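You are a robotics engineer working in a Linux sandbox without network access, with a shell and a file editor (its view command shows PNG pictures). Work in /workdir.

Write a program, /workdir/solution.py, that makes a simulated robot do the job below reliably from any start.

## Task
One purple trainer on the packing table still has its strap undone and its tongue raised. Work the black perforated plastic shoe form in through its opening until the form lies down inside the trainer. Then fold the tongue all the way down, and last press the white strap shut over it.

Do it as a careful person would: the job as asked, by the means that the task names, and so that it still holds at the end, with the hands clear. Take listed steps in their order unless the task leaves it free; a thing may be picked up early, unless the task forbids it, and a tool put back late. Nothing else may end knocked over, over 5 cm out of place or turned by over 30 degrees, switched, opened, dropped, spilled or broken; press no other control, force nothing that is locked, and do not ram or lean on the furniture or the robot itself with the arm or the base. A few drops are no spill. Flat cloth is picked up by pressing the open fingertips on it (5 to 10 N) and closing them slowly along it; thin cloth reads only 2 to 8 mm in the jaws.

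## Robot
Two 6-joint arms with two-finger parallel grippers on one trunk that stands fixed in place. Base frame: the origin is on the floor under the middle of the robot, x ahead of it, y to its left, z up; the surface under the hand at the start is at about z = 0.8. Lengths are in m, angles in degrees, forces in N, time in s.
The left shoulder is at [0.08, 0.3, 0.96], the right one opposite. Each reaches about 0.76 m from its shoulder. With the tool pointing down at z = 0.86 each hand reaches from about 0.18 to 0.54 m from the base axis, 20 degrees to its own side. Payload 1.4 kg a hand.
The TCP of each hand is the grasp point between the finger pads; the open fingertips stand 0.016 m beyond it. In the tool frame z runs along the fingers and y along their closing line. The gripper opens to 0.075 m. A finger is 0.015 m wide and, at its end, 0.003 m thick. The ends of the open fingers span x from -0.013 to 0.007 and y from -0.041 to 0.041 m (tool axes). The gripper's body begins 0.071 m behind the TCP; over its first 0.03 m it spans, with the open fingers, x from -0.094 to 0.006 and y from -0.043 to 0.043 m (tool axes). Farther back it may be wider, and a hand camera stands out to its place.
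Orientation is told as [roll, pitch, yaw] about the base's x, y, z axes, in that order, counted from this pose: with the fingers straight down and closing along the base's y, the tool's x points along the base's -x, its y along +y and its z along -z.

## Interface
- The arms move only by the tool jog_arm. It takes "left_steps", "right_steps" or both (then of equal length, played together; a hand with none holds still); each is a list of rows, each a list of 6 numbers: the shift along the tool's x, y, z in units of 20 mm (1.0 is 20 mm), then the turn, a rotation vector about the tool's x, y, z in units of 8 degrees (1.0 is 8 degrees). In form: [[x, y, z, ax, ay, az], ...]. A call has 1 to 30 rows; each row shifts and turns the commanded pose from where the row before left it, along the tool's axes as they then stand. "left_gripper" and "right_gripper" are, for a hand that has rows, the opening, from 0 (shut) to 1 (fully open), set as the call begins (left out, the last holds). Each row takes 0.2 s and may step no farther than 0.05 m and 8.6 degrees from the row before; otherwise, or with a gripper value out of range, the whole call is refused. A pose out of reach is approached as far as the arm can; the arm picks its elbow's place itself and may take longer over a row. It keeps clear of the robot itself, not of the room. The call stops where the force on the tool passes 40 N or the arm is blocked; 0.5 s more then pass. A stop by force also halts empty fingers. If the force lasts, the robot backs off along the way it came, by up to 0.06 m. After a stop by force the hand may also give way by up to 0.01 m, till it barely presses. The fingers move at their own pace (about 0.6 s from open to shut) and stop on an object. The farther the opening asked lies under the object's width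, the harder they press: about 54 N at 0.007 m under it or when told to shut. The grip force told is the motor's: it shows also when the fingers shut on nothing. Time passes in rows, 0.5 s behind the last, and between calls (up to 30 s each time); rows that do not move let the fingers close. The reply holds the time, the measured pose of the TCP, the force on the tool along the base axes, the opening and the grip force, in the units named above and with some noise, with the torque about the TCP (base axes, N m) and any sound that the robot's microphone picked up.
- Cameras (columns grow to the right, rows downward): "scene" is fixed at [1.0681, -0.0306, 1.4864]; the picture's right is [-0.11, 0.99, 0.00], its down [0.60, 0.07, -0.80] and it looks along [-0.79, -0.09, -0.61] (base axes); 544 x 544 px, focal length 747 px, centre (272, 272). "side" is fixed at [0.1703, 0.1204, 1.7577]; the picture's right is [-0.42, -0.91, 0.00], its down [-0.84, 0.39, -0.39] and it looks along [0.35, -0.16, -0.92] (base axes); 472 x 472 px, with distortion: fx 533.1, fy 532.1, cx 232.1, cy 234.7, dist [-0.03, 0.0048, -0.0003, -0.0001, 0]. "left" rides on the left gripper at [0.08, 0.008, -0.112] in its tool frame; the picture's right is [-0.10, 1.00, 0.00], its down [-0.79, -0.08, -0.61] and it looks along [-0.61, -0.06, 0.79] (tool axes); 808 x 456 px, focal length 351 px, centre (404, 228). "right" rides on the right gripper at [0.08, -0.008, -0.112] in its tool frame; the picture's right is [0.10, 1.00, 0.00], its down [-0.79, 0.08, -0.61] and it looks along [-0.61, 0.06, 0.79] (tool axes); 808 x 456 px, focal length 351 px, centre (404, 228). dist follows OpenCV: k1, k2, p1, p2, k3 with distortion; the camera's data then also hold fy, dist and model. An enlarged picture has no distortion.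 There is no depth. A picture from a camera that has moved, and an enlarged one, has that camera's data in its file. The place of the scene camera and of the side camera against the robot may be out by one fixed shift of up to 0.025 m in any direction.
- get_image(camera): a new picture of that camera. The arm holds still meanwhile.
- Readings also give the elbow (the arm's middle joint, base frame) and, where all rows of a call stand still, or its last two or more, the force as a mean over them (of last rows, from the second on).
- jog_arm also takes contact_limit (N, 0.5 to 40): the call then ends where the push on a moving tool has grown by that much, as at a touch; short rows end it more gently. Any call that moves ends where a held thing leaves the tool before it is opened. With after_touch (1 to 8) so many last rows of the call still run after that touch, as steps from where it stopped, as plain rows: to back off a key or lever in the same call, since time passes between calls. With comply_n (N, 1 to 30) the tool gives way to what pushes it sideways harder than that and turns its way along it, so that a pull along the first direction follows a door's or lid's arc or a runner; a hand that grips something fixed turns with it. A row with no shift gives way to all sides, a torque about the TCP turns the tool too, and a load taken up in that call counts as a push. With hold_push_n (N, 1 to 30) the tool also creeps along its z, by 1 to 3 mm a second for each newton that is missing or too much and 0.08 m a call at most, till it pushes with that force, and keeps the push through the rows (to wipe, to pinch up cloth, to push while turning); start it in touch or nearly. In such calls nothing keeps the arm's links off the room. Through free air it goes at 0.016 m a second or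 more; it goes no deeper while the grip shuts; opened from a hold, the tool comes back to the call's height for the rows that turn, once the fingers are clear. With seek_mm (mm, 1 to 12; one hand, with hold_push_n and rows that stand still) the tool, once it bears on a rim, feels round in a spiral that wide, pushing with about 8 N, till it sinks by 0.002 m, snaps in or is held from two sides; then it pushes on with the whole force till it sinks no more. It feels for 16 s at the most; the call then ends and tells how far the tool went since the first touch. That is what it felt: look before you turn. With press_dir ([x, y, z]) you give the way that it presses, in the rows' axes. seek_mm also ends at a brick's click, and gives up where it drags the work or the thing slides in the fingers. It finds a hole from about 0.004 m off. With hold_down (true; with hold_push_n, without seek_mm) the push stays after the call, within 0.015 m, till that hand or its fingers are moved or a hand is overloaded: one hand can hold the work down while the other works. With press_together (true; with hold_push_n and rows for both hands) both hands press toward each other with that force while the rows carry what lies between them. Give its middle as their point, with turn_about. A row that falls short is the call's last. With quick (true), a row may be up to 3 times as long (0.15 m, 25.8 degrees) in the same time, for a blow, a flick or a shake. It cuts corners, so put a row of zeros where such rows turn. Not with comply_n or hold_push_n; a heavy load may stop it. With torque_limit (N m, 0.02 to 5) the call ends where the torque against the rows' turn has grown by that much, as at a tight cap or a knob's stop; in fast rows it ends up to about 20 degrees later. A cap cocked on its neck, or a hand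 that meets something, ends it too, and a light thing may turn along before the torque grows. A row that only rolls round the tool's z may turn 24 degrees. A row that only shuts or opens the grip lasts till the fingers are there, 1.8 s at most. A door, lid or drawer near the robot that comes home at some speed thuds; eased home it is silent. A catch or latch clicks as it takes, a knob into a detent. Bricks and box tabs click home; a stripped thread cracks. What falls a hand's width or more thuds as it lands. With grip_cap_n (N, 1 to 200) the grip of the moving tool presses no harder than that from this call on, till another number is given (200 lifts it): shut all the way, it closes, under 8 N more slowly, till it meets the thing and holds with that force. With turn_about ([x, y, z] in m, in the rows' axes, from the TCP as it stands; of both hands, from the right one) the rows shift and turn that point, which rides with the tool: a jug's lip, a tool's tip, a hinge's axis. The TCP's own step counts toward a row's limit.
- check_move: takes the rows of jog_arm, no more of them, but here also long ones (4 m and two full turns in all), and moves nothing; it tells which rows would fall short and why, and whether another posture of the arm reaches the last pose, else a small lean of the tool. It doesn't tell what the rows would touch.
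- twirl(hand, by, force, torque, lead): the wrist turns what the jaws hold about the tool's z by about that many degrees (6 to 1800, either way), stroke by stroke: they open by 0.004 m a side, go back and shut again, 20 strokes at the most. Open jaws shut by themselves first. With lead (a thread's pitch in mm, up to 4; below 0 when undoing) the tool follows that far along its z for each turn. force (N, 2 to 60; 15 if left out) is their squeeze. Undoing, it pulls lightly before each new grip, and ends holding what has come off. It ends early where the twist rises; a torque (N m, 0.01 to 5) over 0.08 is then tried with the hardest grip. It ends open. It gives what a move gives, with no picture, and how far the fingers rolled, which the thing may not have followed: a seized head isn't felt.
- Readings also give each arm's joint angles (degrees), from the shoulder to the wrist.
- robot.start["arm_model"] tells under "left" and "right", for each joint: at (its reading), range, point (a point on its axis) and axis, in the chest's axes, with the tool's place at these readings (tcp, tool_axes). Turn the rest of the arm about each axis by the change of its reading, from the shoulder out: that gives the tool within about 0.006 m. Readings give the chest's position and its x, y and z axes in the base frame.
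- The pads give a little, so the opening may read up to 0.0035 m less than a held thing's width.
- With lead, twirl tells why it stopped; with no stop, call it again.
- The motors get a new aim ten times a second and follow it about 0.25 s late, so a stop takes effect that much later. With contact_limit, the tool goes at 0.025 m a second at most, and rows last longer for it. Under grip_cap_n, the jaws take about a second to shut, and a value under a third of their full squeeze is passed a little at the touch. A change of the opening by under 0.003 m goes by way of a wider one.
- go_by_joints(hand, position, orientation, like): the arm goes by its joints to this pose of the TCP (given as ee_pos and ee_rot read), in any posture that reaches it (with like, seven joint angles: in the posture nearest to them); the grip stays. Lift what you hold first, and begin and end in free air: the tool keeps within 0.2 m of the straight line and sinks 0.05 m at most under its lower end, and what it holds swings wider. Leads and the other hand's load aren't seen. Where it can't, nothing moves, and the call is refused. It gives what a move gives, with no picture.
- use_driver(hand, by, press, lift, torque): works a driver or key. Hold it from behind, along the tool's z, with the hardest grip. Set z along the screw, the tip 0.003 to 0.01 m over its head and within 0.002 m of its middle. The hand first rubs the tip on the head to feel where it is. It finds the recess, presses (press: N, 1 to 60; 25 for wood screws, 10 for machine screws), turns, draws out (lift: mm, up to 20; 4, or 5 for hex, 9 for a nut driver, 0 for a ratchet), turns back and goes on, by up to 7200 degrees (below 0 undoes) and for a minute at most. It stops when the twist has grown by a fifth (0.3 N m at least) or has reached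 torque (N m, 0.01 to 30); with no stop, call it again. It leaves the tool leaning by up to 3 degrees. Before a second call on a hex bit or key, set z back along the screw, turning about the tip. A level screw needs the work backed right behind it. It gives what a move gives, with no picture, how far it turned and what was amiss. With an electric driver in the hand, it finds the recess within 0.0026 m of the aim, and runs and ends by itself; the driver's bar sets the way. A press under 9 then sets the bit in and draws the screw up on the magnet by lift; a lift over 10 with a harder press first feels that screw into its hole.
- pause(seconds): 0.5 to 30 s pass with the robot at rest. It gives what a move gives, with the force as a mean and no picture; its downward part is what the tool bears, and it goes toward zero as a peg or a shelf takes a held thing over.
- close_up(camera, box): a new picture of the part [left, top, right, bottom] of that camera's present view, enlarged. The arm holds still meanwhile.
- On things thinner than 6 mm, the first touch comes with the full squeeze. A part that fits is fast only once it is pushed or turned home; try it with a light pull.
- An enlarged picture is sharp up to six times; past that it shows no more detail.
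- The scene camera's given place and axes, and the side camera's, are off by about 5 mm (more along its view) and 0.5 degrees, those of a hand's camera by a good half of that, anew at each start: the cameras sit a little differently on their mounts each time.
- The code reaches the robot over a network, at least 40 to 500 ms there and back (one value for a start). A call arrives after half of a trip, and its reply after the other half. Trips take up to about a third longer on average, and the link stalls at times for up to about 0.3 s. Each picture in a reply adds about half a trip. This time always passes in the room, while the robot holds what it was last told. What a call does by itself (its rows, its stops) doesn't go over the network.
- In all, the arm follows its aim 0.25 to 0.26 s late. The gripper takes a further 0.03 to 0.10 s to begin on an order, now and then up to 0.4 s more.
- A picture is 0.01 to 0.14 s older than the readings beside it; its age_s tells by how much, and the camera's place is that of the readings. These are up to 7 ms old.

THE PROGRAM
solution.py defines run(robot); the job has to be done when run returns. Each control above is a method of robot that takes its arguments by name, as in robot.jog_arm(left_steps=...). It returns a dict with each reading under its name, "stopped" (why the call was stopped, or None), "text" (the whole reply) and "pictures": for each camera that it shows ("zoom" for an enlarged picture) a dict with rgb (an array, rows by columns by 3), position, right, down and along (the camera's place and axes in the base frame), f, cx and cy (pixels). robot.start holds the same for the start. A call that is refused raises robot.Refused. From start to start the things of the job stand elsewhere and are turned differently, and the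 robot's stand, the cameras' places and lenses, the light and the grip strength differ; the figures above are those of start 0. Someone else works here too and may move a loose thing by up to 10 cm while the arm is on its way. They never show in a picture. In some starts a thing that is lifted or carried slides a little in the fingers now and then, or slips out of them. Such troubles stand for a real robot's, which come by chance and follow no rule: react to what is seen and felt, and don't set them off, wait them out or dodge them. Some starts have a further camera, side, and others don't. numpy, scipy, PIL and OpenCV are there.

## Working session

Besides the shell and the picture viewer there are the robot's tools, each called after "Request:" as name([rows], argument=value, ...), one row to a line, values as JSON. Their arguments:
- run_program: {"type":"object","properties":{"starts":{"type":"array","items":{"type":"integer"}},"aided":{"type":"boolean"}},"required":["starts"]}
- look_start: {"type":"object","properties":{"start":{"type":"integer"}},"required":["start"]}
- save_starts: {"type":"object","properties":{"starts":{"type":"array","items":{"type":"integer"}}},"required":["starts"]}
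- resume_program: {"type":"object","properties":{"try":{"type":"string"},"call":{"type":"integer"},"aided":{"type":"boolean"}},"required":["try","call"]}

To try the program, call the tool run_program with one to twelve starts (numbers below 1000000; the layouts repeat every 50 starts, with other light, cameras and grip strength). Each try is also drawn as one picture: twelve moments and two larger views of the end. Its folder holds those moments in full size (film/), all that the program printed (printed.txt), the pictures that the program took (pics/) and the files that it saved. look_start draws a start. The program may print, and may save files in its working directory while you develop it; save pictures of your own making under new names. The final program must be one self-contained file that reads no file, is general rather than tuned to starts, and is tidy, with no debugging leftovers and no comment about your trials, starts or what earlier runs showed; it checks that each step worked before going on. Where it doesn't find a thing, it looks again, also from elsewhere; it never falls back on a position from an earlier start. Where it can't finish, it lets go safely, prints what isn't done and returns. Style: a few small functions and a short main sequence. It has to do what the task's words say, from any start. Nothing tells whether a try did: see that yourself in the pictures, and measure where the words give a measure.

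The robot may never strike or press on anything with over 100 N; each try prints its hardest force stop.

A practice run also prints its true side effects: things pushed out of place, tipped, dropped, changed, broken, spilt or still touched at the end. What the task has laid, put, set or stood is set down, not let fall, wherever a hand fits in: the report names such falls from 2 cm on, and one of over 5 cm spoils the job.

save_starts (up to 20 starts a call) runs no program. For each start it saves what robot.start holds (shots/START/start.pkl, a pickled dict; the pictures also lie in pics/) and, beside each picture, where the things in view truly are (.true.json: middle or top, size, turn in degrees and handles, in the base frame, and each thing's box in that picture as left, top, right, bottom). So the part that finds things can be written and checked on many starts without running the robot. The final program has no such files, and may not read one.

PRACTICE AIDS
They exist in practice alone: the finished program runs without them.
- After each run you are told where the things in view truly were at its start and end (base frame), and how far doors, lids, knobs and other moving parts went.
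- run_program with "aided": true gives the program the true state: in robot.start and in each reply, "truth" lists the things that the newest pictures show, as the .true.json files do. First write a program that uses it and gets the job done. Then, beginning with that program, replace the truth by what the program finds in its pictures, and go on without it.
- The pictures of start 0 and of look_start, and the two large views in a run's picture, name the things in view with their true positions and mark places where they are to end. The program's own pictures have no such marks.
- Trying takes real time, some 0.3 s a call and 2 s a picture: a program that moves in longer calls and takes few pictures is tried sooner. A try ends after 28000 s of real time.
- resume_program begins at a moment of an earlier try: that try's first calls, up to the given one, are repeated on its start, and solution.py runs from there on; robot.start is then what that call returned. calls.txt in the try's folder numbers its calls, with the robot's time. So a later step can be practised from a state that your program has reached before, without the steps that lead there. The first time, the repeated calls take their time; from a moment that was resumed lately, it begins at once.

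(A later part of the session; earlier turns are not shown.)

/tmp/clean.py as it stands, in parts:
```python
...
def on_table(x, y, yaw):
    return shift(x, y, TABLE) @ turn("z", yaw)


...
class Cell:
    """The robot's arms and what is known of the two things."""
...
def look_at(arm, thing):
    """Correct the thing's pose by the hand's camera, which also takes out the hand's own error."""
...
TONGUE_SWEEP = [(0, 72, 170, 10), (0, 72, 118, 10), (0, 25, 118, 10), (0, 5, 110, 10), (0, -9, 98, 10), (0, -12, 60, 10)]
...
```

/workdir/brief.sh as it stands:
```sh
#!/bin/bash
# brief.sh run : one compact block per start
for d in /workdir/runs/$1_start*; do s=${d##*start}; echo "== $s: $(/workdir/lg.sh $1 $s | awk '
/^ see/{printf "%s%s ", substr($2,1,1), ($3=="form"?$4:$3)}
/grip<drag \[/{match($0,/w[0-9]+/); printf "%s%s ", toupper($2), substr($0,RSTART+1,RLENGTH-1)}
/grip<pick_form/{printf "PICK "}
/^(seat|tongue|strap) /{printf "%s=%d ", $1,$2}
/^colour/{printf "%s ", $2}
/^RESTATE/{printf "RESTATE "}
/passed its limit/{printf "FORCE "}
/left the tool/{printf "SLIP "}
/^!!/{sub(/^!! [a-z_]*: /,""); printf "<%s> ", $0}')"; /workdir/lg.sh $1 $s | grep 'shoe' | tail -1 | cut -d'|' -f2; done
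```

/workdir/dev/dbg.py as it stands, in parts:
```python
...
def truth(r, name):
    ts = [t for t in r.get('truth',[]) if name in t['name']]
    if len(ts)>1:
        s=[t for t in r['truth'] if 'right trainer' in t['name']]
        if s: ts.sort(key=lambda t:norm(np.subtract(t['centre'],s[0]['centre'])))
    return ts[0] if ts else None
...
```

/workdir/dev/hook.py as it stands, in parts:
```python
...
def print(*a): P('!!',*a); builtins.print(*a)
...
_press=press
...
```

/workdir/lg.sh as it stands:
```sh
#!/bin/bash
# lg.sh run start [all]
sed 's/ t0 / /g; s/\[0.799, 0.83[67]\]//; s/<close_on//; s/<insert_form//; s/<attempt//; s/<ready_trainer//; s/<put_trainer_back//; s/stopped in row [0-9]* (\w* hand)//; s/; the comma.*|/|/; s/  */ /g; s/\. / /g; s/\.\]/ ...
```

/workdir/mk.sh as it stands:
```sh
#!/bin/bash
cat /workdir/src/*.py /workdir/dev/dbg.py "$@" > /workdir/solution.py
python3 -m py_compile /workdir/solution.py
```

Request:
run_program(starts=[119,201,202,203,206,207,208,209], aided=true)

```text
start 119: the program ran to its end; ended at 305 s after 139 calls; force stops 0; side effects: none; picture: runs/063_start119/film.png
truly, at the start (base frame, m): small shoe form middle [0.549, 0.218, 0.818], turned 103.0 degrees; small purple right trainer middle [0.555, -0.058, 0.852], turned 127.0 degrees; shoe tongue middle [0.528, -0.077, 0.903], turned to 75.0 degrees (shut 0.0, open 75.0); hook-and-loop strap middle [0.589, -0.107, 0.882], turned to 88.0 degrees (shut 0.0, open 88.0); strap end middle [0.601, -0.123, 0.936], turned to 70.4 degrees (shut 0.0, open 70.0); inner side of the collar middle [0.599, -0.059, 0.871], turned to -0.0 degrees (shut 0.0, open 28.0); outer side of the collar middle [0.564, -0.014, 0.871], turned to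 -0.0 degrees (shut 0.0, open 28.0); check card middle [0.73, 0.24, 0.8], turned -88.0 degrees; crepe rubber block middle [0.71, 0.11, 0.81], turned -78.0 degrees
truly, at the end (base frame, m): small shoe form middle [0.556, -0.058, 0.84], turned 130.0 degrees; small purple right trainer middle [0.56, -0.058, 0.852], turned 126.0 degrees; shoe tongue middle [0.563, -0.055, 0.879], turned to -0.0 degrees (shut 0.0, open 75.0); hook-and-loop strap middle [0.568, -0.073, 0.883], turned to -0.0 degrees (shut 0.0, open 88.0)
truly, parts that move: shoe tongue turns from 0 (shut) to 75 (open) degrees: 75 at the start, -0 to 75 on the way, -0 at the end; hook-and-loop strap turns from 0 (shut) to 88 (open) degrees: 88 at the start, -0 to 88 on the way, -0 at the end; strap end turns from 0 (shut) to 70 (open) degrees: 70.4 at the start, -0 to 70.4 on the way, -0 at the end; inner side of the collar turns from 0 (shut) to 28 (open) degrees: -0 at the start, -0 to -0 on the way, -0 at the end; outer side of the collar turns from 0 (shut) to 28 (open) degrees: -0 at the start, -0 to 8.9 on the way, -0 at the end; shoe box lid turns from 0 (shut) to 125 (open) degrees: 108 at the start, 108 to 108 on the way, 108 at the end; outer side of the collar turns from 0 (shut) to 28 (open) degrees: -0 at the start, -0 to -0 on the way, -0 at the end; outer side of the collar turns from 0 (shut) to 28 (open) degrees: -0 at the start, -0 to -0 on the way, -0 at the end

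start 201: the program ran to its end; ended at 287 s after 139 calls; force stops 0; side effects: none; picture: runs/063_start201/film.png
truly, at the start (base frame, m): small shoe form middle [0.45, 0.177, 0.818], turned 94.0 degrees; small purple right trainer middle [0.51, -0.066, 0.852], turned -111.0 degrees; shoe tongue middle [0.541, -0.078, 0.903], turned to 75.0 degrees (shut 0.0, open 75.0); hook-and-loop strap middle [0.534, -0.011, 0.882], turned to 88.0 degrees (shut 0.0, open 88.0); outer side of the collar middle [0.469, -0.081, 0.871], turned to -0.0 degrees (shut 0.0, open 28.0); inner side of the collar middle [0.488, -0.028, 0.871], turned to -0.0 degrees (shut 0.0, open 28.0); strap end middle [0.541, 0.008, 0.936], turned to 70.4 degrees (shut 0.0, open 70.0); check card middle [0.73, 0.24, 0.8], turned -88.0 degrees; crepe rubber block middle [0.71, 0.11, 0.81], turned -78.0 degrees; small purple left trainer middle [0.801, -0.355, 0.852], turned -86.0 degrees
truly, at the end (base frame, m): small shoe form middle [0.512, -0.075, 0.84], turned -109.0 degrees; small purple right trainer middle [0.505, -0.071, 0.852], turned -112.0 degrees; shoe tongue middle [0.501, -0.07, 0.88], turned to 1.9 degrees (shut 0.0, open 75.0); hook-and-loop strap middle [0.514, -0.056, 0.883], turned to -0.0 degrees (shut 0.0, open 88.0)
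truly, parts that move: shoe tongue turns from 0 (shut) to 75 (open) degrees: 75 at the start, 1.9 to 75 on the way, 1.9 at the end; hook-and-loop strap turns from 0 (shut) to 88 (open) degrees: 88 at the start, -0 to 88 on the way, -0 at the end; outer side of the collar turns from 0 (shut) to 28 (open) degrees: -0 at the start, -0 to -0 on the way, -0 at the end; inner side of the collar turns from 0 (shut) to 28 (open) degrees: -0 at the start, -0 to 1 on the way, -0 at the end; strap end turns from 0 (shut) to 70 (open) degrees: 70.4 at the start, -0 to 70.4 on the way, -0 at the end; outer side of the collar turns from 0 (shut) to 28 (open) degrees: -0 at the start, -0 to -0 on the way, -0 at the end; outer side of the collar turns from 0 (shut) to 28 (open) degrees: -0 at the start, -0 to -0 on the way, -0 at the end; outer side of the collar turns from 0 (shut) to 28 (open) degrees: -0 at the start, -0 to -0 on the way, -0 at the end

start 202: the program ran to its end; ended at 301 s after 147 calls; force stops 0; side effects: none; picture: runs/063_start202/film.png
truly, at the start (base frame, m): small shoe form middle [0.509, 0.006, 0.818], turned 39.0 degrees; small purple right trainer middle [0.563, -0.23, 0.852], turned -50.0 degrees; shoe tongue middle [0.589, -0.209, 0.903], turned to 75.0 degrees (shut 0.0, open 75.0); hook-and-loop strap middle [0.527, -0.182, 0.882], turned to 88.0 degrees (shut 0.0, open 88.0); inner side of the collar middle [0.52, -0.23, 0.871], turned to -0.0 degrees (shut 0.0, open 28.0); outer side of the collar middle [0.556, -0.273, 0.871], turned to -0.0 degrees (shut 0.0, open 28.0); strap end middle [0.514, -0.167, 0.936], turned to 70.4 degrees (shut 0.0, open 70.0); check card middle [0.73, 0.19, 0.8], turned -88.0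 degrees; outer side of the collar middle [0.765, -0.379, 0.871], turned to -0.0 degrees (shut 0.0, open 28.0); inner side of the collar middle [0.77, -0.435, 0.871], turned to -0.0 degrees (shut 0.0, open 28.0); crepe rubber block middle [0.71, 0.06, 0.81], turned -78.0 degrees; small purple left trainer middle [0.801, -0.405, 0.852], turned -86.0 degrees; top drawer middle [0.662, 0.58, 0.661], slid to 0.0 (shut 0.0, open 0.415)
truly, at the end (base frame, m): small shoe form middle [0.562, -0.23, 0.84], turned -51.0 degrees; small purple right trainer middle [0.553, -0.236, 0.852], turned -52.0 degrees; shoe tongue middle [0.55, -0.24, 0.879], turned to -0.0 degrees (shut 0.0, open 75.0); hook-and-loop strap middle [0.544, -0.221, 0.883], turned to -0.0 degrees (shut 0.0, open 88.0); inner side of the collar middle [0.509, -0.236, 0.871], turned to -0.0 degrees (shut 0.0, open 28.0); outer side of the collar middle [0.544, -0.28, 0.871], turned to -0.0 degrees (shut 0.0, open 28.0); strap end middle [0.575, -0.26, 0.869], turned to -0.0 degrees (shut 0.0, open 70.0)
truly, parts that move: shoe tongue turns from 0 (shut) to 75 (open) degrees: 75 at the start, -0 to 75 on the way, -0 at the end; hook-and-loop strap turns from 0 (shut) to 88 (open) degrees: 88 at the start, -0 to 88 on the way, -0 at the end; inner side of the collar turns from 0 (shut) to 28 (open) degrees: -0 at the start, -0 to -0 on the way, -0 at the end; outer side of the collar turns from 0 (shut) to 28 (open) degrees: -0 at the start, -0 to -0 on the way, -0 at the end; strap end turns from 0 (shut) to 70 (open) degrees: 70.4 at the start, -0 to 70.4 on the way, -0 at the end; outer side of the collar turns from 0 (shut) to 28 (open) degrees: -0 at the start, -0 to -0 on the way, -0 at the end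; inner side of the collar turns from 0 (shut) to 28 (open) degrees: -0 at the start, -0 to -0 on the way, -0 at the end; top drawer slides from 0 (shut) to 415 (open) mm: 0 at the start, 0 to 0 on the way, 0 at the end

start 203: the program ran to its end; ended at 312 s after 123 calls; force stops 0; side effects: none; picture: runs/063_start203/film.png
truly, at the start (base frame, m): small shoe form middle [0.403, 0.075, 0.818], turned 164.0 degrees; small purple right trainer middle [0.524, -0.285, 0.852], turned -6.0 degrees; shoe tongue middle [0.528, -0.252, 0.903], turned to 75.0 degrees (shut 0.0, open 75.0); hook-and-loop strap middle [0.465, -0.276, 0.882], turned to 88.0 degrees (shut 0.0, open 88.0); strap end middle [0.445, -0.273, 0.936], turned to 70.4 degrees (shut 0.0, open 70.0); inner side of the collar middle [0.493, -0.316, 0.871], turned to -0.0 degrees (shut 0.0, open 28.0); outer side of the collar middle [0.549, -0.321, 0.871], turned to -0.0 degrees (shut 0.0, open 28.0); check card middle [0.68, 0.14, 0.8], turned -88.0 degrees; top drawer middle [0.612, 0.53, 0.661], slid to 0.0 (shut 0.0, open 0.415); crepe rubber block middle [0.66, 0.01, 0.81], turned -78.0 degrees; outer side of the collar middle [0.715, -0.429, 0.871], turned to -0.0 degrees (shut 0.0, open 28.0); rubber stamp middle [0.82, 0.19, 0.838], turned -85.0 degrees
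truly, at the end (base frame, m): small shoe form middle [0.52, -0.268, 0.84], turned -9.0 degrees; small purple right trainer middle [0.519, -0.279, 0.852], turned -6.0 degrees; shoe tongue middle [0.519, -0.283, 0.879], turned to -0.0 degrees (shut 0.0, open 75.0); hook-and-loop strap middle [0.502, -0.275, 0.883], turned to -0.0 degrees (shut 0.0, open 88.0); inner side of the collar middle [0.488, -0.31, 0.871], turned to -0.0 degrees (shut 0.0, open 28.0); outer side of the collar middle [0.544, -0.315, 0.871], turned to -0.0 degrees (shut 0.0, open 28.0); strap end middle [0.551, -0.279, 0.869], turned to -0.0 degrees (shut 0.0, open 70.0)
truly, parts that move: shoe tongue turns from 0 (shut) to 75 (open) degrees: 75 at the start, -0 to 75 on the way, -0 at the end; hook-and-loop strap turns from 0 (shut) to 88 (open) degrees: 88 at the start, -0 to 88 on the way, -0 at the end; strap end turns from 0 (shut) to 70 (open) degrees: 70.4 at the start, -0 to 70.4 on the way, -0 at the end; inner side of the collar turns from 0 (shut) to 28 (open) degrees: -0 at the start, -0 to -0 on the way, -0 at the end; outer side of the collar turns from 0 (shut) to 28 (open) degrees: -0 at the start, -0 to -0 on the way, -0 at the end; top drawer slides from 0 (shut) to 415 (open) mm: 0 at the start, 0 to 0 on the way, 0 at the end; outer side of the collar turns from 0 (shut) to 28 (open) degrees: -0 at the start, -0 to -0 on the way, -0 at the end; outer side of the collar turns from 0 (shut) to 28 (open) degrees: -0 at the start, -0 to -0 on the way, -0 at the end

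start 206: the program ran to its end; ended at 365 s after 148 calls; force stops 0; side effects: none; picture: runs/063_start206/film.png
truly, at the start (base frame, m): small shoe form middle [0.583, 0.02, 0.818], turned -81.0 degrees; small purple right trainer middle [0.593, -0.196, 0.852], turned -48.0 degrees; shoe tongue middle [0.618, -0.174, 0.903], turned to 75.0 degrees (shut 0.0, open 75.0); hook-and-loop strap middle [0.555, -0.15, 0.882], turned to 88.0 degrees (shut 0.0, open 88.0); inner side of the collar middle [0.55, -0.198, 0.871], turned to -0.0 degrees (shut 0.0, open 28.0); outer side of the collar middle [0.588, -0.24, 0.871], turned to -0.0 degrees (shut 0.0, open 28.0); strap end middle [0.542, -0.134, 0.936], turned to 70.4 degrees (shut 0.0, open 70.0); check card middle [0.73, 0.14, 0.8], turned -88.0 degrees; outer side of the collar middle [0.765, -0.429, 0.871], turned to -0.0 degrees (shut 0.0, open 28.0); top drawer middle [0.662, 0.53, 0.661], slid to 0.0 (shut 0.0, open 0.415); strap end middle [0.802, -0.423, 0.869], turned to -0.0 degrees (shut 0.0, open 70.0); shoe tongue middle [0.797, -0.455, 0.879], turned to -0.0 degrees (shut 0.0, open 75.0); small purple left trainer middle [0.801, -0.455, 0.852], turned -86.0 degrees; crepe rubber block middle [0.71, 0.01, 0.81], turned -78.0 degrees; hook-and-loop strap middle [0.805, -0.472, 0.883], turned to -0.0 degrees (shut 0.0, open 88.0)
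truly, at the end (base frame, m): small shoe form middle [0.598, -0.197, 0.839], turned -50.0 degrees; small purple right trainer middle [0.587, -0.206, 0.852], turned -50.0 degrees; shoe tongue middle [0.584, -0.209, 0.879], turned to -0.0 degrees (shut 0.0, open 75.0); hook-and-loop strap middle [0.578, -0.191, 0.883], turned to -0.0 degrees (shut 0.0, open 88.0); inner side of the collar middle [0.543, -0.206, 0.871], turned to -0.0 degrees (shut 0.0, open 28.0); outer side of the collar middle [0.58, -0.249, 0.871], turned to -0.0 degrees (shut 0.0, open 28.0)
truly, parts that move: shoe tongue turns from 0 (shut) to 75 (open) degrees: 75 at the start, 75 to 75 on the way, 75 at the end; hook-and-loop strap turns from 0 (shut) to 88 (open) degrees: 88 at the start, 88 to 88 on the way, 88 at the end; inner side of the collar turns from 0 (shut) to 28 (open) degrees: -0 at the start, -0 to 14 on the way, -0 at the end; outer side of the collar turns from 0 (shut) to 28 (open) degrees: -0 at the start, -0 to -0 on the way, -0 at the end; strap end turns from 0 (shut) to 70 (open) degrees: 70.4 at the start, 70.4 to 70.4 on the way, 70.4 at the end; outer side of the collar turns from 0 (shut) to 28 (open) degrees: -0 at the start, -0 to -0 on the way, -0 at the end; top drawer slides from 0 (shut) to 415 (open) mm: 0 at the start, 0 to 0 on the way, 0 at the end; strap end turns from 0 (shut) to 70 (open) degrees: -0 at the start, -0 to -0 on the way, -0 at the end
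insert_form: the shoe form is not where it was

start 207: the program ran to its end; ended at 306 s after 136 calls; force stops 0; side effects: none; picture: runs/063_start207/film.png
truly, at the start (base frame, m): small shoe form middle [0.605, 0.075, 0.818], turned -166.0 degrees; small purple right trainer middle [0.452, -0.105, 0.852], turned 12.0 degrees; shoe tongue middle [0.446, -0.072, 0.903], turned to 75.0 degrees (shut 0.0, open 75.0); hook-and-loop strap middle [0.393, -0.115, 0.882], turned to 88.0 degrees (shut 0.0, open 88.0); inner side of the collar middle [0.432, -0.144, 0.871], turned to -0.0 degrees (shut 0.0, open 28.0); strap end middle [0.373, -0.118, 0.936], turned to 70.4 degrees (shut 0.0, open 70.0); outer side of the collar middle [0.487, -0.131, 0.871], turned to -0.0 degrees (shut 0.0, open 28.0); check card middle [0.73, 0.19, 0.8], turned -88.0 degrees; outer side of the collar middle [0.765, -0.379, 0.871], turned to -0.0 degrees (shut 0.0, open 28.0); crepe rubber block middle [0.71, 0.06, 0.81], turned -78.0 degrees; strap end middle [0.802, -0.373, 0.869], turned to -0.0 degrees (shut 0.0, open 70.0); small purple left trainer middle [0.801, -0.405, 0.852], turned -86.0 degrees; top drawer middle [0.662, 0.58, 0.661], slid to 0.0 (shut 0.0, open 0.415)
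truly, at the end (base frame, m): small shoe form middle [0.456, -0.112, 0.84], turned 14.0 degrees; small purple right trainer middle [0.454, -0.114, 0.852], turned 12.0 degrees; shoe tongue middle [0.456, -0.118, 0.879], turned to -0.0 degrees (shut 0.0, open 75.0); hook-and-loop strap middle [0.437, -0.115, 0.883], turned to -0.0 degrees (shut 0.0, open 88.0); inner side of the collar middle [0.435, -0.153, 0.871], turned to -0.0 degrees (shut 0.0, open 28.0); outer side of the collar middle [0.49, -0.141, 0.871], turned to -0.0 degrees (shut 0.0, open 28.0)
truly, parts that move: shoe tongue turns from 0 (shut) to 75 (open) degrees: 75 at the start, -0 to 75 on the way, -0 at the end; hook-and-loop strap turns from 0 (shut) to 88 (open) degrees: 88 at the start, -0 to 88 on the way, -0 at the end; inner side of the collar turns from 0 (shut) to 28 (open) degrees: -0 at the start, -0 to 13.8 on the way, -0 at the end; strap end turns from 0 (shut) to 70 (open) degrees: 70.4 at the start, 70.4 to 70.4 on the way, 70.4 at the end; outer side of the collar turns from 0 (shut) to 28 (open) degrees: -0 at the start, -0 to -0 on the way, -0 at the end; outer side of the collar turns from 0 (shut) to 28 (open) degrees: -0 at the start, -0 to -0 on the way, -0 at the end; strap end turns from 0 (shut) to 70 (open) degrees: -0 at the start, -0 to -0 on the way, -0 at the end; top drawer slides from 0 (shut) to 415 (open) mm: 0 at the start, 0 to 0 on the way, 0 at the end

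start 208: the program ran to its end; ended at 290 s after 139 calls; force stops 0; side effects: none; picture: runs/063_start208/film.png
truly, at the start (base frame, m): small shoe form middle [0.555, -0.015, 0.818], turned 7.0 degrees; small purple right trainer middle [0.511, -0.279, 0.852], turned 10.0 degrees; shoe tongue middle [0.506, -0.246, 0.903], turned to 75.0 degrees (shut 0.0, open 75.0); hook-and-loop strap middle [0.452, -0.287, 0.882], turned to 88.0 degrees (shut 0.0, open 88.0); strap end middle [0.432, -0.29, 0.936], turned to 70.4 degrees (shut 0.0, open 70.0); inner side of the collar middle [0.49, -0.317, 0.871], turned to -0.0 degrees (shut 0.0, open 28.0); outer side of the collar middle [0.545, -0.307, 0.871], turned to -0.0 degrees (shut 0.0, open 28.0); check card middle [0.68, 0.14, 0.8], turned -88.0 degrees; top drawer middle [0.612, 0.53, 0.661], slid to 0.0 (shut 0.0, open 0.415); crepe rubber block middle [0.66, 0.01, 0.81], turned -78.0 degrees; outer side of the collar middle [0.715, -0.429, 0.871], turned to -0.0 degrees (shut 0.0, open 28.0); rubber stamp middle [0.82, 0.19, 0.838], turned -85.0 degrees
truly, at the end (base frame, m): small shoe form middle [0.508, -0.254, 0.839], turned 10.0 degrees; small purple right trainer middle [0.51, -0.274, 0.852], turned 9.0 degrees; shoe tongue middle [0.511, -0.278, 0.879], turned to 1.1 degrees (shut 0.0, open 75.0); hook-and-loop strap middle [0.493, -0.274, 0.883], turned to -0.0 degrees (shut 0.0, open 88.0); inner side of the collar middle [0.488, -0.312, 0.871], turned to -0.0 degrees (shut 0.0, open 28.0); outer side of the collar middle [0.544, -0.302, 0.871], turned to -0.0 degrees (shut 0.0, open 28.0); strap end middle [0.541, -0.266, 0.869], turned to -0.0 degrees (shut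 0.0, open 70.0)
truly, parts that move: shoe tongue turns from 0 (shut) to 75 (open) degrees: 75 at the start, 1.1 to 75 on the way, 1.1 at the end; hook-and-loop strap turns from 0 (shut) to 88 (open) degrees: 88 at the start, -0 to 88 on the way, -0 at the end; strap end turns from 0 (shut) to 70 (open) degrees: 70.4 at the start, -0 to 70.4 on the way, -0 at the end; inner side of the collar turns from 0 (shut) to 28 (open) degrees: -0 at the start, -0 to -0 on the way, -0 at the end; outer side of the collar turns from 0 (shut) to 28 (open) degrees: -0 at the start, -0 to -0 on the way, -0 at the end; top drawer slides from 0 (shut) to 415 (open) mm: 0 at the start, 0 to 0 on the way, 0 at the end; outer side of the collar turns from 0 (shut) to 28 (open) degrees: -0 at the start, -0 to -0 on the way, -0 at the end; outer side of the collar turns from 0 (shut) to 28 (open) degrees: -0 at the start, -0 to -0 on the way, -0 at the end

start 209: the program ran to its end; ended at 291 s after 124 calls; force stops 0; side effects: none; picture: runs/063_start209/film.png
truly, at the start (base frame, m): small shoe form middle [0.548, 0.139, 0.818], turned -46.0 degrees; small purple right trainer middle [0.482, -0.105, 0.852], turned -137.0 degrees; shoe tongue middle [0.504, -0.13, 0.903], turned to 75.0 degrees (shut 0.0, open 75.0); hook-and-loop strap middle [0.528, -0.067, 0.882], turned to 88.0 degrees (shut 0.0, open 88.0); outer side of the collar middle [0.438, -0.101, 0.871], turned to -0.0 degrees (shut 0.0, open 28.0); inner side of the collar middle [0.479, -0.062, 0.871], turned to -0.0 degrees (shut 0.0, open 28.0); strap end middle [0.543, -0.053, 0.936], turned to 70.4 degrees (shut 0.0, open 70.0); check card middle [0.73, 0.24, 0.8], turned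 -88.0 degrees; outer side of the collar middle [0.765, -0.329, 0.871], turned to -0.0 degrees (shut 0.0, open 28.0); crepe rubber block middle [0.71, 0.11, 0.81], turned -78.0 degrees; small purple left trainer middle [0.801, -0.355, 0.852], turned -86.0 degrees
truly, at the end (base frame, m): small shoe form middle [0.483, -0.11, 0.84], turned -136.0 degrees; small purple right trainer middle [0.481, -0.105, 0.852], turned -138.0 degrees; shoe tongue middle [0.477, -0.103, 0.879], turned to -0.0 degrees (shut 0.0, open 75.0); hook-and-loop strap middle [0.495, -0.096, 0.883], turned to -0.0 degrees (shut 0.0, open 88.0); strap end middle [0.459, -0.129, 0.869], turned to -0.0 degrees (shut 0.0, open 70.0); outer side of the collar middle [0.437, -0.1, 0.871], turned to -0.0 degrees (shut 0.0, open 28.0)
truly, parts that move: shoe tongue turns from 0 (shut) to 75 (open) degrees: 75 at the start, -0 to 75 on the way, -0 at the end; hook-and-loop strap turns from 0 (shut) to 88 (open) degrees: 88 at the start, -0 to 88 on the way, -0 at the end; outer side of the collar turns from 0 (shut) to 28 (open) degrees: -0 at the start, -0 to -0 on the way, -0 at the end; inner side of the collar turns from 0 (shut) to 28 (open) degrees: -0 at the start, -0 to 11.4 on the way, -0 at the end; strap end turns from 0 (shut) to 70 (open) degrees: 70.4 at the start, -0 to 70.4 on the way, -0 at the end; outer side of the collar turns from 0 (shut) to 28 (open) degrees: -0 at the start, -0 to -0 on the way, -0 at the end; outer side of the collar turns from 0 (shut) to 28 (open) degrees: -0 at the start, -0 to -0 on the way, -0 at the end; outer side of the collar turns from 0 (shut) to 28 (open) degrees: -0 at the start, -0 to -0 on the way, -0 at the end
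```

```bash
cd /workdir && ./brief.sh 063; ./lg.sh 063 201 | grep -A22 '^seat' | cut -c1-170; ./lg.sh 063 208 | grep -A22 '^seat' | grep tg | cut -c1-170
```

```text
== 119: t.91 t.86 t.82 R8 f1.00 f.94 f.93 L50 f.97 f.79 L52 t.92 purple f.98 f.92 t.82 t.83 f.90 t.84 black seat=57 t.91 black tongue=85 t.78 purple t.78 purple strap=83 t.76 white t.79 t.67 R69 t.74 Z.82 
 shoe [.56 -.058] 126 form [2 3 40] y4 t2 [.819 .86] tg -0 st -0.0
== 201: t1.00 t.86 t.66 R9 f.89 f1.00 f.93 L50 f1.00 f.78 L50 t.94 purple f1.00 f.85 t.72 t.81 f.94 t.92 black seat=57 t.90 black tongue=87 t.79 purple t.77 purple strap=90 t.78 white t.72 Z.71 t.53 R8 t.76 
 shoe [.505 -.071] -112 form [1 8 40] y3 t2 [.819 .86] tg 1.9 st -0.0
== 202: t.99 t.79 t.68 R8 f1.00 f1.00 f.81 L52 f1.00 f.85 L48 t.91 purple f1.00 f.91 t.71 t.80 f.88 t.59 Z.88 black seat=55 t.91 black tongue=83 t.72 Z.79 purple t.72 Z.78 purple strap=81 t.76 white t.72 Z.73 t.58 R8 t.71 Z.70 
 shoe [.553 -.236] -52 form [1 11 40] y1 t2 [.819 .86] tg -0 st -0.0
== 203: t.95 t.84 t.82 R7 f1.00 f1.00 f.78 L53 t.92 purple f.93 f.87 t.70 t.80 f.92 t.93 black seat=55 t.92 black tongue=84 t.80 purple t.83 purple strap=86 t.79 white t.83 t.71 R70 t.80 
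 shoe [.519 -.279] -6 form [-0 11 40] y-3 t2 [.819 .86] tg -0 st -0.0
== 206: t.97 t.80 t.73 R8 f.93 f.90 f.82 L52 f.97 f.00 <the form is not where it was> f1.00 f1.00 f.80 L53 t.92 purple f.93 f.96 t.80 t.80 f.96 t.93 black SLIP seat=54 t.90 black tongue=87 t.78 purple t.79 purple strap=93 t.77 white t.78 t.61 R8 t.71 Z.65 
 shoe [.587 -.206] -50 form [0 14 39] y0 t2 [.819 .86] tg -0 st -0.0
== 207: t1.00 t.94 t.84 R6 f1.00 f.86 f.84 L52 f1.00 f.70 L52 t.89 purple f1.00 f.90 t.80 t.77 f.90 t.95 black seat=63 t.91 black tongue=93 t.80 purple t.80 purple strap=96 t.78 white t.83 t.72 R70 t.81 
 shoe [.454 -.114] 12 form [2 2 40] y2 t3 [.819 .86] tg -0 st -0.0
== 208: t.93 t.83 t.63 R7 f1.00 f.98 f.93 L50 f.94 f.95 L52 t.92 purple f.95 f.94 t.70 t.72 f.84 t.92 black SLIP seat=56 t.92 black tongue=87 t.80 purple t.80 purple strap=89 t.78 white t.82 t.69 R68 t.86 
 shoe [.51 -.274] 9 form [1 20 39] y1 t2 [.819 .86] tg 1.1 st -0.0
== 209: t.89 t.80 t.72 R8 f1.00 f.95 f.81 L52 t.94 purple f.94 f.88 t.73 t.79 f.92 t.89 black seat=56 t.88 black tongue=86 t.81 purple t.78 purple strap=90 t.76 white t.74 Z.68 t.59 R8 t.75 Z.77 
 shoe [.481 -.105] -138 form [2 5 40] y2 t2 [.819 .86] tg -0 st -0.0
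seat 57
196s r grip<survey<survey [-1 0.5 0.5] w75 F0 | 
 see trainer .90 [-11.5 1.8 -3.7 1.1 2 -0.6]
rgb black [61 65 73] .02
colour black
199s r grip<press<press [-0.9 0.8 0.5] w20 F-0 | 
208s r trace<press [-4 -10 87] w20 F13 | shoe [.507 -.337] -178 form [2 5 40] y2 t2 [.819 .86] tg -0.0
210s r trace<press [-2 -10 92] w20 F-2 | shoe [.507 -.336] -178 form [2 6 40] y2 t2 [.819 .86] tg 2.1
211s r trace<press [-2 -11 132] w20 F-1 | shoe [.507 -.336] -178 form [2 6 40] y2 t2 [.819 .86] tg 2.7
tongue 87
215s r grip<survey<survey [1.2 0.1 -0.4] w75 F-0 | 
 see trainer .79 [-10.4 -3.4 -0.5 -0.5 0.9 -0.6]
rgb purple [134 128 194] .21
colour purple
219s r grip<survey<survey [0.7 1.2 -2.6] w75 F1 | 
 see trainer .77 [-10.6 1.2 -4.2 0.3 1.1 -0.3]
rgb purple [140 133 203] .22
colour purple
222s r grip<press<press [0.8 1.2 -2.7] w0 F0 | 
235s r trace<press [8 3 90] w0 F17 | shoe [.507 -.336] -178 form [3 7 40] y2 t2 [.819 .86] tg 2.3 st -0.0
strap 90
244s r grip<survey<survey [0.3 -0.7 -0.2] w75 F0 | 
 see trainer .78 [-10.6 1.4 -3.9 0.6 1 -0.4]
218s r trace<press [-1 -10 88] w20 F14 | shoe [.51 -.337] -179 form [2 19 39] y0 t2 [.819 .86] tg -0.0
219s r trace<press [1 -11 94] w20 F-1 | shoe [.51 -.336] -179 form [2 20 39] y1 t2 [.819 .86] tg 1.5
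245s r trace<press [11 4 89] w0 F16 | shoe [.51 -.336] -179 form [2 20 39] y1 t2 [.819 .86] tg 1.4 st -0.0
246s r trace<press [18 2 97] w0 F-1 | shoe [.51 -.336] -179 form [2 20 39] y1 t2 [.819 .86] tg 1.3 st -0.0
```

```bash
cd /workdir && for s in 206 208; do ./lg.sh 063 $s | grep -B6 -A2 '^seat' | cut -c1-200; done; for d in runs/05[0-9]_start* runs/06*_start*; do r=${d#runs/}; r=${r%%_*}; s=${d##*start}; ./lg.sh $r $s | grep -B3 '^tongue' | grep -o 'trace<press \[[^]]*\] w[0-9]* F[-0-9]*\|tg [-0-9.]*' | sed 's/trace<press //; s/ w20//' | tr '\n' ' ' | sed "s/^/$r $s /"; echo; done | grep 'tg [0-9]'
```

```text
 see trainer .93 [-1 3.3 0.3 0.8 -0.9 -1.6]
rgb black [69 75 85] .02
colour black
239s r grip<press<press [0.3 1.4 -0.2] w16 F0 | 
247s r trace<press [3 -32 60] w16 F0 : the held thing left the tool| shoe [.505 -.329] 179 form [1 14 39] y0 t2 [.819 .86]
249s r trace<press [-0 -30 136] w16 F-3 | shoe [.505 -.329] 179 form [2 14 39] y0 t2 [.819 .86]
seat 54
255s r grip<survey<survey [-1.2 -0.9 2 ] w75 F0 | 
 see trainer .90 [-0.2 3.4 0.3 0.6 -0.9 -1.6]
 see trainer .92 [-1.1 0.8 -2.9 -0.3 0.5 1 ]
rgb black [57 61 65] .00
colour black
191s r grip<press<press [-1.1 0.2 1.6] w16 F-0 | 
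198s r trace<press [-2 -30 57] w17 F14 | shoe [.51 -.337] -179 form [0 19 39] y-1 t2 [.819 .859]
199s r trace<press [1 -31 61] w16 F1 : the held thing left the tool| shoe [.51 -.337] -179 form [2 19 39] y0 t2 [.819 .86]
seat 56
206s r grip<survey<survey [-2.1 -1.8 5.3] w75 F0 | 
 see trainer .92 [-1.5 2.2 -3 -0.3 0.4 1.1]
051 60 [-2 -10 90] F12 tg -0.0 [-1 -12 96] F-1 tg 0.1 [-3 -12 135] F1 tg 0.2 
052 59 [-2 -11 86] F13 tg -0.0 [0 -11 90] F-1 tg 2.2 [1 -12 134] F-1 tg 7.9 
059 101 [-1 -12 89] F9 tg -0.0 [3 -11 98] F-2 tg 4.6 [0 -13 135] F-3 tg 5.4 
060 110 [-2 -10 94] F15 tg -0.0 [-1 -13 100] F-2 tg 0.3 [-2 -11 131] F-2 tg 0.6 
061 102 [-3 -10 92] F14 tg -0.0 [-1 -12 97] F-1 tg 0.1 [-1 -12 131] F0 tg 0.6 
061 160 [-5 -13 87] F13 tg -0.0 [-2 -12 93] F-0 tg 2.7 [-1 -13 132] F-1 tg 4.2 
062 116 [-6 -11 85] F13 tg -0.0 [-3 -11 92] F-1 tg 2.7 [-14 -10 137] F-4 tg 3.2 
062 160 [-5 -13 86] F12 tg -0.0 [-2 -12 93] F-1 tg 4.4 [-2 -14 135] F1 tg 5.2 
063 201 [-4 -10 87] F13 tg -0.0 [-2 -10 92] F-2 tg 2.1 [-2 -11 132] F-1 tg 2.7 
063 208 [-1 -10 88] F14 tg -0.0 [1 -11 94] F-1 tg 1.5 
```

```bash
cd /workdir && ls -t dev | head -20; cat dev/dbg.py; cat lg.sh; grep -n '' runs/062_start160/calls.txt | sed -n '95,115p' | cut -c1-140; ./lg.sh 062 160 | grep -A10 '^seat' | cut -c1-150
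```

```text
hook.py
t18.py
t17.py
smoke.py
t16.py
t15.py
t14.py
e26.py
e25.py
e24.py
t13.py
chk.py
e23.py
e22.py
t12.py
t11.py
e21.py
t10.py
e20.py
t8.py
import pickle, time
_log = open('log.txt', 'w')
np.set_printoptions(suppress=True, linewidth=200, precision=3)
def P(*a): print(*a, file=_log, flush=True)
def mm(g): return (g*[1000,1000,1000,1,1,1]).round(1)
def truth(r, name):
    ts = [t for t in r.get('truth',[]) if name in t['name']]
    if len(ts)>1:
        s=[t for t in r['truth'] if 'right trainer' in t['name']]
        if s: ts.sort(key=lambda t:norm(np.subtract(t['centre'],s[0]['centre'])))
    return ts[0] if ts else None
def tpose(t): return on_table(t['centre'][0],t['centre'][1],t['yaw'])
def state(r):
    s,f,t,st=[truth(r,n) for n in ('right trainer','form','tongue','loop strap')]
    o=''
    if s: o+='shoe %s %s t%s'%(s['centre'],s['yaw'],s['tilt'])
    if f and s: o+=' form %s y%.0f t%s %s'%((apply(inv(tpose(s)),f['centre'])*1000).round(),wrap(f['yaw']-s['yaw']),f['tilt'],f['foot_top_z'])
    elif f: o+=' formW %s y%s t%s'%(f['centre'],f['yaw'],f['tilt'])
    for n,k in (('tongue','tg'),('loop strap','st'),('strap end','se'),('outer side','co'),('inner side','ci')):
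        t=truth(r,n)
        if t and abs(t['now']-{'tg':75,'st':88,'se':70.4}.get(k,0))>.3: o+=' %s %s'%(k,t['now'])
    return o
_n=[0]
def zoom(robot,c,cam='scene',rad=.16,name=''):
    if cam not in robot.start['pictures']: return None
    v=View(robot.start['pictures'][cam]); T=pose(c); u=v.pixels(T,[0,0,0]); n=v.rgb.shape[0]; w=min(n,int(2*rad*v.scale(T)))
    a=np.clip(u-w/2,0,n-w).astype(int)
    r=robot.close_up(camera=cam,box=[int(a[0]),int(a[1]),int(a[0])+w,int(a[1])+w])
    save(r['pictures']['zoom']['rgb'],cam+name); return r
def save(im,name=''):
    _n[0]+=1; cv2.imwrite('d%02d_%s.png'%(_n[0],name),np.asarray(im).astype(np.uint8)[...,::-1])
def draw(view,outline,T,im=None,col=(255,0,0)):
    if im is None:
        im=view.rgb.astype(np.uint8).copy(); im[view.hidden>0,2]=120
    for u in view.drawn(outline,T)[1]: cv2.circle(im,tuple(np.clip(u,-999,2000).round().astype(int).tolist()),1,col,-1)
    return im

def rep(a,n):
    P('%.0fs'%a.reply['time_s'],n,'lag',mm(gap(a.aim,a.at))[:3],'w',a.width,'F',a.force.round(),(a.reply['stopped'] or '')[:70],'|',state(a.reply))
def seeform(a,F,F0=None):
    v=a.look(); sh=v.black(F); s,F1=slide(v,sh,form_outline,F,.03); b,F2=snap(v,sh,form_outline,F1,F,np.array([.01,.01,.01,3,3,3]))
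    P('form %.2f %.2f'%(s,b),mm(gap(F if F0 is None else F0,F2))); save(draw(v,form_outline,F2),'f'); return F2
def seeshoe(a,S,S0=None,G=None,tongue=75):
    v=a.look(); ol=lambda e:trainer_outline(e,tongue)
    if G is not None: v.hide(a.at@inv(G),SHELL)
    sh=v.purple(); s,S1=slide(v,sh,ol,S,.03); b,S2=snap(v,sh,ol,S1,S,np.array([.01,.01,.01,3,3,3]))
    P('shoe %.2f %.2f'%(s,b),mm(gap(S if S0 is None else S0,S2))); save(draw(v,ol,S2),'s'); return S2
def seeheld(a,G):
    v=a.look(); H=a.at@inv(G); b,H=snap(v,v.black(H),form_outline,H,H,np.array([.005,.005,.005,5,5,5])); save(draw(v,form_outline,H),'h'); P('held',b,mm(gap(G,inv(H)@a.at)))
def go(a,T,**k):
    a.reach(T,**k)
def arms(robot):
    s=robot.start
    for c in ('scene','side','left','right'):
        try:
            if c not in s['pictures']: s['pictures'].update(robot.get_image(camera=c)['pictures'])
        except robot.Refused: pass
    return Arm(robot,'left'),Arm(robot,'right')
def mv(a,T,**k): return a.follow([T],**k)
#!/bin/bash
# lg.sh run start [all]
sed 's/ t0 / /g; s/\[0.799, 0.83[67]\]//; s/<close_on//; s/<insert_form//; s/<attempt//; s/<ready_trainer//; s/<put_trainer_back//; s/stopped in row [0-9]* (\w* hand)//; s/; the comma.*|/|/; s/  */ /g; s/\. / /g; s/\.\]/]/g; s/\[ /[/g; s/ se [-0-9.]*//; s/shoe form/form/; s/, 0.852\]/]/; s/0\.\([0-9][0-9]\)/.\1/g; s/\.0 / /g; s/,//g' /workdir/runs/$1_start$2/log.txt
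95:95 208.2 s jog_arm
96:96 209.2 s jog_arm
97:97 209.2 s get_image
98:98 211.1 s jog_arm
99:99 212.1 s jog_arm
100:100 213.4 s jog_arm
101:101 220.2 s jog_arm
102:102 221.2 s jog_arm
103:103 222.4 s jog_arm
104:104 223.8 s jog_arm
105:105 225.6 s jog_arm
106:106 226.9 s jog_arm
107:107 227.9 s jog_arm
108:108 228.0 s get_image
109:109 229.6 s jog_arm
110:110 230.5 s jog_arm
111:111 231.5 s jog_arm
112:112 231.6 s get_image
113:113 233.4 s jog_arm
114:114 234.4 s jog_arm
115:115 235.8 s jog_arm
seat 54
209s r grip<survey<survey [1.6 0.7 1.7] w75 F0 | 
 see trainer .94 [-12.7 0.1 -2 -0.9 3.9 4.1]
rgb black [61 62 72] .05
colour black
212s r grip<press<press [1.6 0.8 1.6] w20 F-1 | 
221s r trace<press [-5 -13 86] w20 F12 | shoe [.498 -.339] 175 form [3 4 40] y-6 t2 [.819 .86] tg -0.0
222s r trace<press [-2 -12 93] w20 F-1 | shoe [.496 -.337] 176 form [2 4 40] y-6 t2 [.819 .86] tg 4.4
224s r trace<press [-2 -14 135] w20 F1 | shoe [.496 -.337] 176 form [2 4 40] y-6 t2 [.819 .86] tg 5.2
tongue 86
228s r grip<survey<survey [1.1 -1 -0.2] w75 F1 | 
```

```bash
cd /workdir && cat > dev/e27.py <<'E'
def run(robot):
    cell=Cell(robot); a=cell.right; t=cell.trainer
    t.pose=on_table(.498-.0127,-.339,179); t.lost=False
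    look_at(a,t)
    def once(w,dx,y=-12,pts=None):
        pts=pts or [(dx,y+3,125,10),(dx,y+3,98,10),(dx,y,60,10)]
        h=_press(cell,pts,w)
        builtins.print('w',w,'dx',dx,'y',y,'h %d'%h,truth(a.reply,'tongue')['now'],end='; ')
    once(.02,0,pts=TONGUE_SWEEP)
    for w in (.02,.012,.028,0):
        for dx in (-4,0,4): once(w,dx)
    for dx in (-4,0,4): once(.02,dx,-2)
E
./mk.sh dev/hook.py dev/e27.py
```

```text
(no output)
```

Request:
resume_program(try="062_start160", call=96, aided=true)

```text
start 160: the program ran to its end; ended at 352 s after 102 calls; force stops 0; side effects: shoe p was pushed out of place; picture: runs/064_start160/film.png
truly, at the start (base frame, m): small shoe form middle [0.514, 0.036, 0.818], turned 97.0 degrees; small purple right trainer middle [0.543, -0.149, 0.852], turned -11.0 degrees; shoe tongue middle [0.551, -0.117, 0.903], turned to 75.0 degrees (shut 0.0, open 75.0); hook-and-loop strap middle [0.485, -0.135, 0.882], turned to 88.0 degrees (shut 0.0, open 88.0); inner side of the collar middle [0.51, -0.177, 0.871], turned to -0.0 degrees (shut 0.0, open 28.0); strap end middle [0.466, -0.13, 0.936], turned to 70.4 degrees (shut 0.0, open 70.0); outer side of the collar middle [0.565, -0.187, 0.871], turned to -0.0 degrees (shut 0.0, open 28.0); check card middle [0.73, 0.19, 0.8], turned -88.0 degrees; outer side of the collar middle [0.765, -0.379, 0.871], turned to -0.0 degrees (shut 0.0, open 28.0); inner side of the collar middle [0.77, -0.435, 0.871], turned to -0.0 degrees (shut 0.0, open 28.0); crepe rubber block middle [0.71, 0.06, 0.81], turned -78.0 degrees; strap end middle [0.802, -0.373, 0.869], turned to -0.0 degrees (shut 0.0, open 70.0); shoe tongue middle [0.797, -0.405, 0.879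], turned to -0.0 degrees (shut 0.0, open 75.0); small purple left trainer middle [0.801, -0.405, 0.852], turned -86.0 degrees; hook-and-loop strap middle [0.805, -0.422, 0.883], turned to -0.0 degrees (shut 0.0, open 88.0); top drawer middle [0.662, 0.58, 0.661], slid to 0.0 (shut 0.0, open 0.415)
truly, at the end (base frame, m): small shoe form middle [0.495, -0.342, 0.84], turned 170.0 degrees; small purple right trainer middle [0.497, -0.337, 0.852], turned 175.0 degrees; shoe tongue middle [0.496, -0.333, 0.879], turned to -0.0 degrees (shut 0.0, open 75.0); hook-and-loop strap middle [0.556, -0.345, 0.882], turned to 88.0 degrees (shut 0.0, open 88.0); outer side of the collar middle [0.47, -0.302, 0.871], turned to -0.0 degrees (shut 0.0, open 28.0); strap end middle [0.576, -0.347, 0.936], turned to 70.4 degrees (shut 0.0, open 70.0); inner side of the collar middle [0.527, -0.306, 0.871], turned to -0.0 degrees (shut 0.0, open 28.0); outer side of the collar middle [0.765, -0.379, 0.871], turned to -0.0 degrees (shut 0.0, open 28.0); inner side of the collar middle [0.77, -0.435, 0.871], turned to -0.0 degrees (shut 0.0, open 28.0); shoe tongue middle [0.797, -0.405, 0.879], turned to -0.0 degrees (shut 0.0, open 75.0); strap end middle [0.802, -0.373, 0.869], turned to -0.0 degrees (shut 0.0, open 70.0); hook-and-loop strap middle [0.805, -0.422, 0.883], turned to -0.0 degrees (shut 0.0, open 88.0); small purple left trainer middle [0.801, -0.405, 0.852], turned -86.0 degrees; shoe box middle [0.86, -0.16, 0.855], turned -180.0 degrees
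truly, parts that move: shoe tongue turns from 0 (shut) to 75 (open) degrees: 75 at the start, 75 to 75 on the way, 75 at the end; hook-and-loop strap turns from 0 (shut) to 88 (open) degrees: 88 at the start, 88 to 88 on the way, 88 at the end; inner side of the collar turns from 0 (shut) to 28 (open) degrees: -0 at the start, -0 to -0 on the way, -0 at the end; strap end turns from 0 (shut) to 70 (open) degrees: 70.4 at the start, 70.4 to 70.4 on the way, 70.4 at the end; outer side of the collar turns from 0 (shut) to 28 (open) degrees: -0 at the start, -0 to -0 on the way, -0 at the end; outer side of the collar turns from 0 (shut) to 28 (open) degrees: -0 at the start, -0 to -0 on the way, -0 at the end; inner side of the collar turns from 0 (shut) to 28 (open) degrees: -0 at the start, -0 to -0 on the way, -0 at the end; strap end turns from 0 (shut) to 70 (open) degrees: -0 at the start, -0 to -0 on the way, -0 at the end
w 0.02 dx 0 y -12 h 84 0.5; w 0.02 dx -4 y -12 h 84 -0.0; w 0.02 dx 0 y -12 h 84 -0.0; w 0.02 dx 4 y -12 h 83 -0.0; w 0.012 dx -4 y -12 h 85 -0.0; w 0.012 dx 0 y -12 h 83 -0.0; w 0.012 dx 4 y -12 h 83 -0.0; w 0.028 dx -4 y -12 h 82 -0.0; w 0.028 dx 0 y -12 h 85 -0.0; w 0.028 dx 4 y -12 h 84 1.9; w 0 dx -4 y -12 h 84 -0.0; w 0 dx 0 y -12 h 84 -0.0; w 0 dx 4 y -12 h 83 -0.0; w 0.02 dx -4 y -2 h 79 -0.0; w 0.02 dx 0 y -2 h 80 -0.0; w 0.02 dx 4 y -2 h 79 -0.0;
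```

```bash
cd /workdir && grep ' 19[5-7]\.' runs/063_start201/calls.txt; cat > dev/e27.py <<'E'
def run(robot):
    cell=Cell(robot); a=cell.right; t=cell.trainer
    t.pose=on_table(.507-.0115,-.337,-178); t.lost=False
    look_at(a,t)
    def once(w,dx,y=-12,pts=None):
        pts=pts or [(dx,y,120,10),(dx,y,62,10)]
        h=_press(cell,pts,w)
        builtins.print('%d/%d/%d'%(w*1e3,dx,y),'h%d'%h,truth(a.reply,'tongue')['now'],end='; ')
    once(.02,0,pts=TONGUE_SWEEP)
    for w in (.02,.01):
      for y in (-12,-6):
        for dx in (-6,-3,0,3,6): once(w,dx,y)
    for w in (.02,.01):
        for dx in (-6,-3,0,3,6): once(w,dx,99,[(dx,*p[1:]) for p in TONGUE_SWEEP[2:]])
E
./mk.sh dev/hook.py dev/e27.py
```

```text
91 195.3 s jog_arm
92 196.3 s jog_arm
93 196.4 s get_image
```

Request:
resume_program(try="063_start201", call=92, aided=true)

```text
start 201: the program ran to its end; ended at 469 s after 192 calls; force stops 0; side effects: shoe p was pushed out of place; picture: runs/065_start201/film.png
truly, at the start (base frame, m): small shoe form middle [0.45, 0.177, 0.818], turned 94.0 degrees; small purple right trainer middle [0.51, -0.066, 0.852], turned -111.0 degrees; shoe tongue middle [0.541, -0.078, 0.903], turned to 75.0 degrees (shut 0.0, open 75.0); hook-and-loop strap middle [0.534, -0.011, 0.882], turned to 88.0 degrees (shut 0.0, open 88.0); outer side of the collar middle [0.469, -0.081, 0.871], turned to -0.0 degrees (shut 0.0, open 28.0); inner side of the collar middle [0.488, -0.028, 0.871], turned to -0.0 degrees (shut 0.0, open 28.0); strap end middle [0.541, 0.008, 0.936], turned to 70.4 degrees (shut 0.0, open 70.0); check card middle [0.73, 0.24, 0.8], turned -88.0 degrees; crepe rubber block middle [0.71, 0.11, 0.81],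 turned -78.0 degrees; small purple left trainer middle [0.801, -0.355, 0.852], turned -86.0 degrees
truly, at the end (base frame, m): small shoe form middle [0.502, -0.339, 0.84], turned -174.0 degrees; small purple right trainer middle [0.504, -0.332, 0.852], turned -176.0 degrees; shoe tongue middle [0.503, -0.327, 0.879], turned to -0.0 degrees (shut 0.0, open 75.0); hook-and-loop strap middle [0.564, -0.331, 0.882], turned to 88.0 degrees (shut 0.0, open 88.0); outer side of the collar middle [0.473, -0.3, 0.871], turned to -0.0 degrees (shut 0.0, open 28.0); strap end middle [0.584, -0.33, 0.936], turned to 70.4 degrees (shut 0.0, open 70.0); inner side of the collar middle [0.53, -0.296, 0.871], turned to -0.0 degrees (shut 0.0, open 28.0); small purple left trainer middle [0.801, -0.355, 0.852], turned -86.0 degrees; shoe box middle [0.86, -0.11, 0.855], turned -180.0 degrees
truly, parts that move: shoe tongue turns from 0 (shut) to 75 (open) degrees: 75 at the start, -0 to 75 on the way, -0 at the end; hook-and-loop strap turns from 0 (shut) to 88 (open) degrees: 88 at the start, 88 to 88 on the way, 88 at the end; outer side of the collar turns from 0 (shut) to 28 (open) degrees: -0 at the start, -0 to 9.2 on the way, -0 at the end; inner side of the collar turns from 0 (shut) to 28 (open) degrees: -0 at the start, -0 to 6.9 on the way, -0 at the end; strap end turns from 0 (shut) to 70 (open) degrees: 70.4 at the start, 70.4 to 70.4 on the way, 70.4 at the end; shoe tongue turns from 0 (shut) to 75 (open) degrees: 75 at the start, -0 to 75 on the way, -0 at the end; hook-and-loop strap turns from 0 (shut) to 88 (open) degrees: 88 at the start, 88 to 88 on the way, 88 at the end; strap end turns from 0 (shut) to 70 (open) degrees: 70.4 at the start, 70.4 to 70.4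 on the way, 70.4 at the end
20/0/-12 h88 0.3; 20/-6/-12 h91 -0.0; 20/-3/-12 h91 -0.0; 20/0/-12 h90 0.6; 20/3/-12 h90 2.0; 20/6/-12 h97 -0.0; 20/-6/-6 h89 -0.0; 20/-3/-6 h88 -0.0; 20/0/-6 h87 -0.0; 20/3/-6 h87 -0.0; 20/6/-6 h87 -0.0; 10/-6/-12 h99 -0.0; 10/-3/-12 h88 -0.0; 10/0/-12 h88 -0.0; 10/3/-12 h88 -0.0; 10/6/-12 h88 -0.0; 10/-6/-6 h88 -0.0; 10/-3/-6 h87 -0.0; 10/0/-6 h87 -0.0; 10/3/-6 h86 -0.0; 10/6/-6 h86 -0.0; 20/-6/99 h89 -0.0; 20/-3/99 h88 -0.0; 20/0/99 h87 -0.0; 20/3/99 h88 -0.0; 20/6/99 h87 -0.0; 10/-6/99 h88 -0.0; 10/-3/99 h88 -0.0; 10/0/99 h88 -0.0; 10/3/99 h88 -0.0; 10/6/99 h87 -0.0;
```

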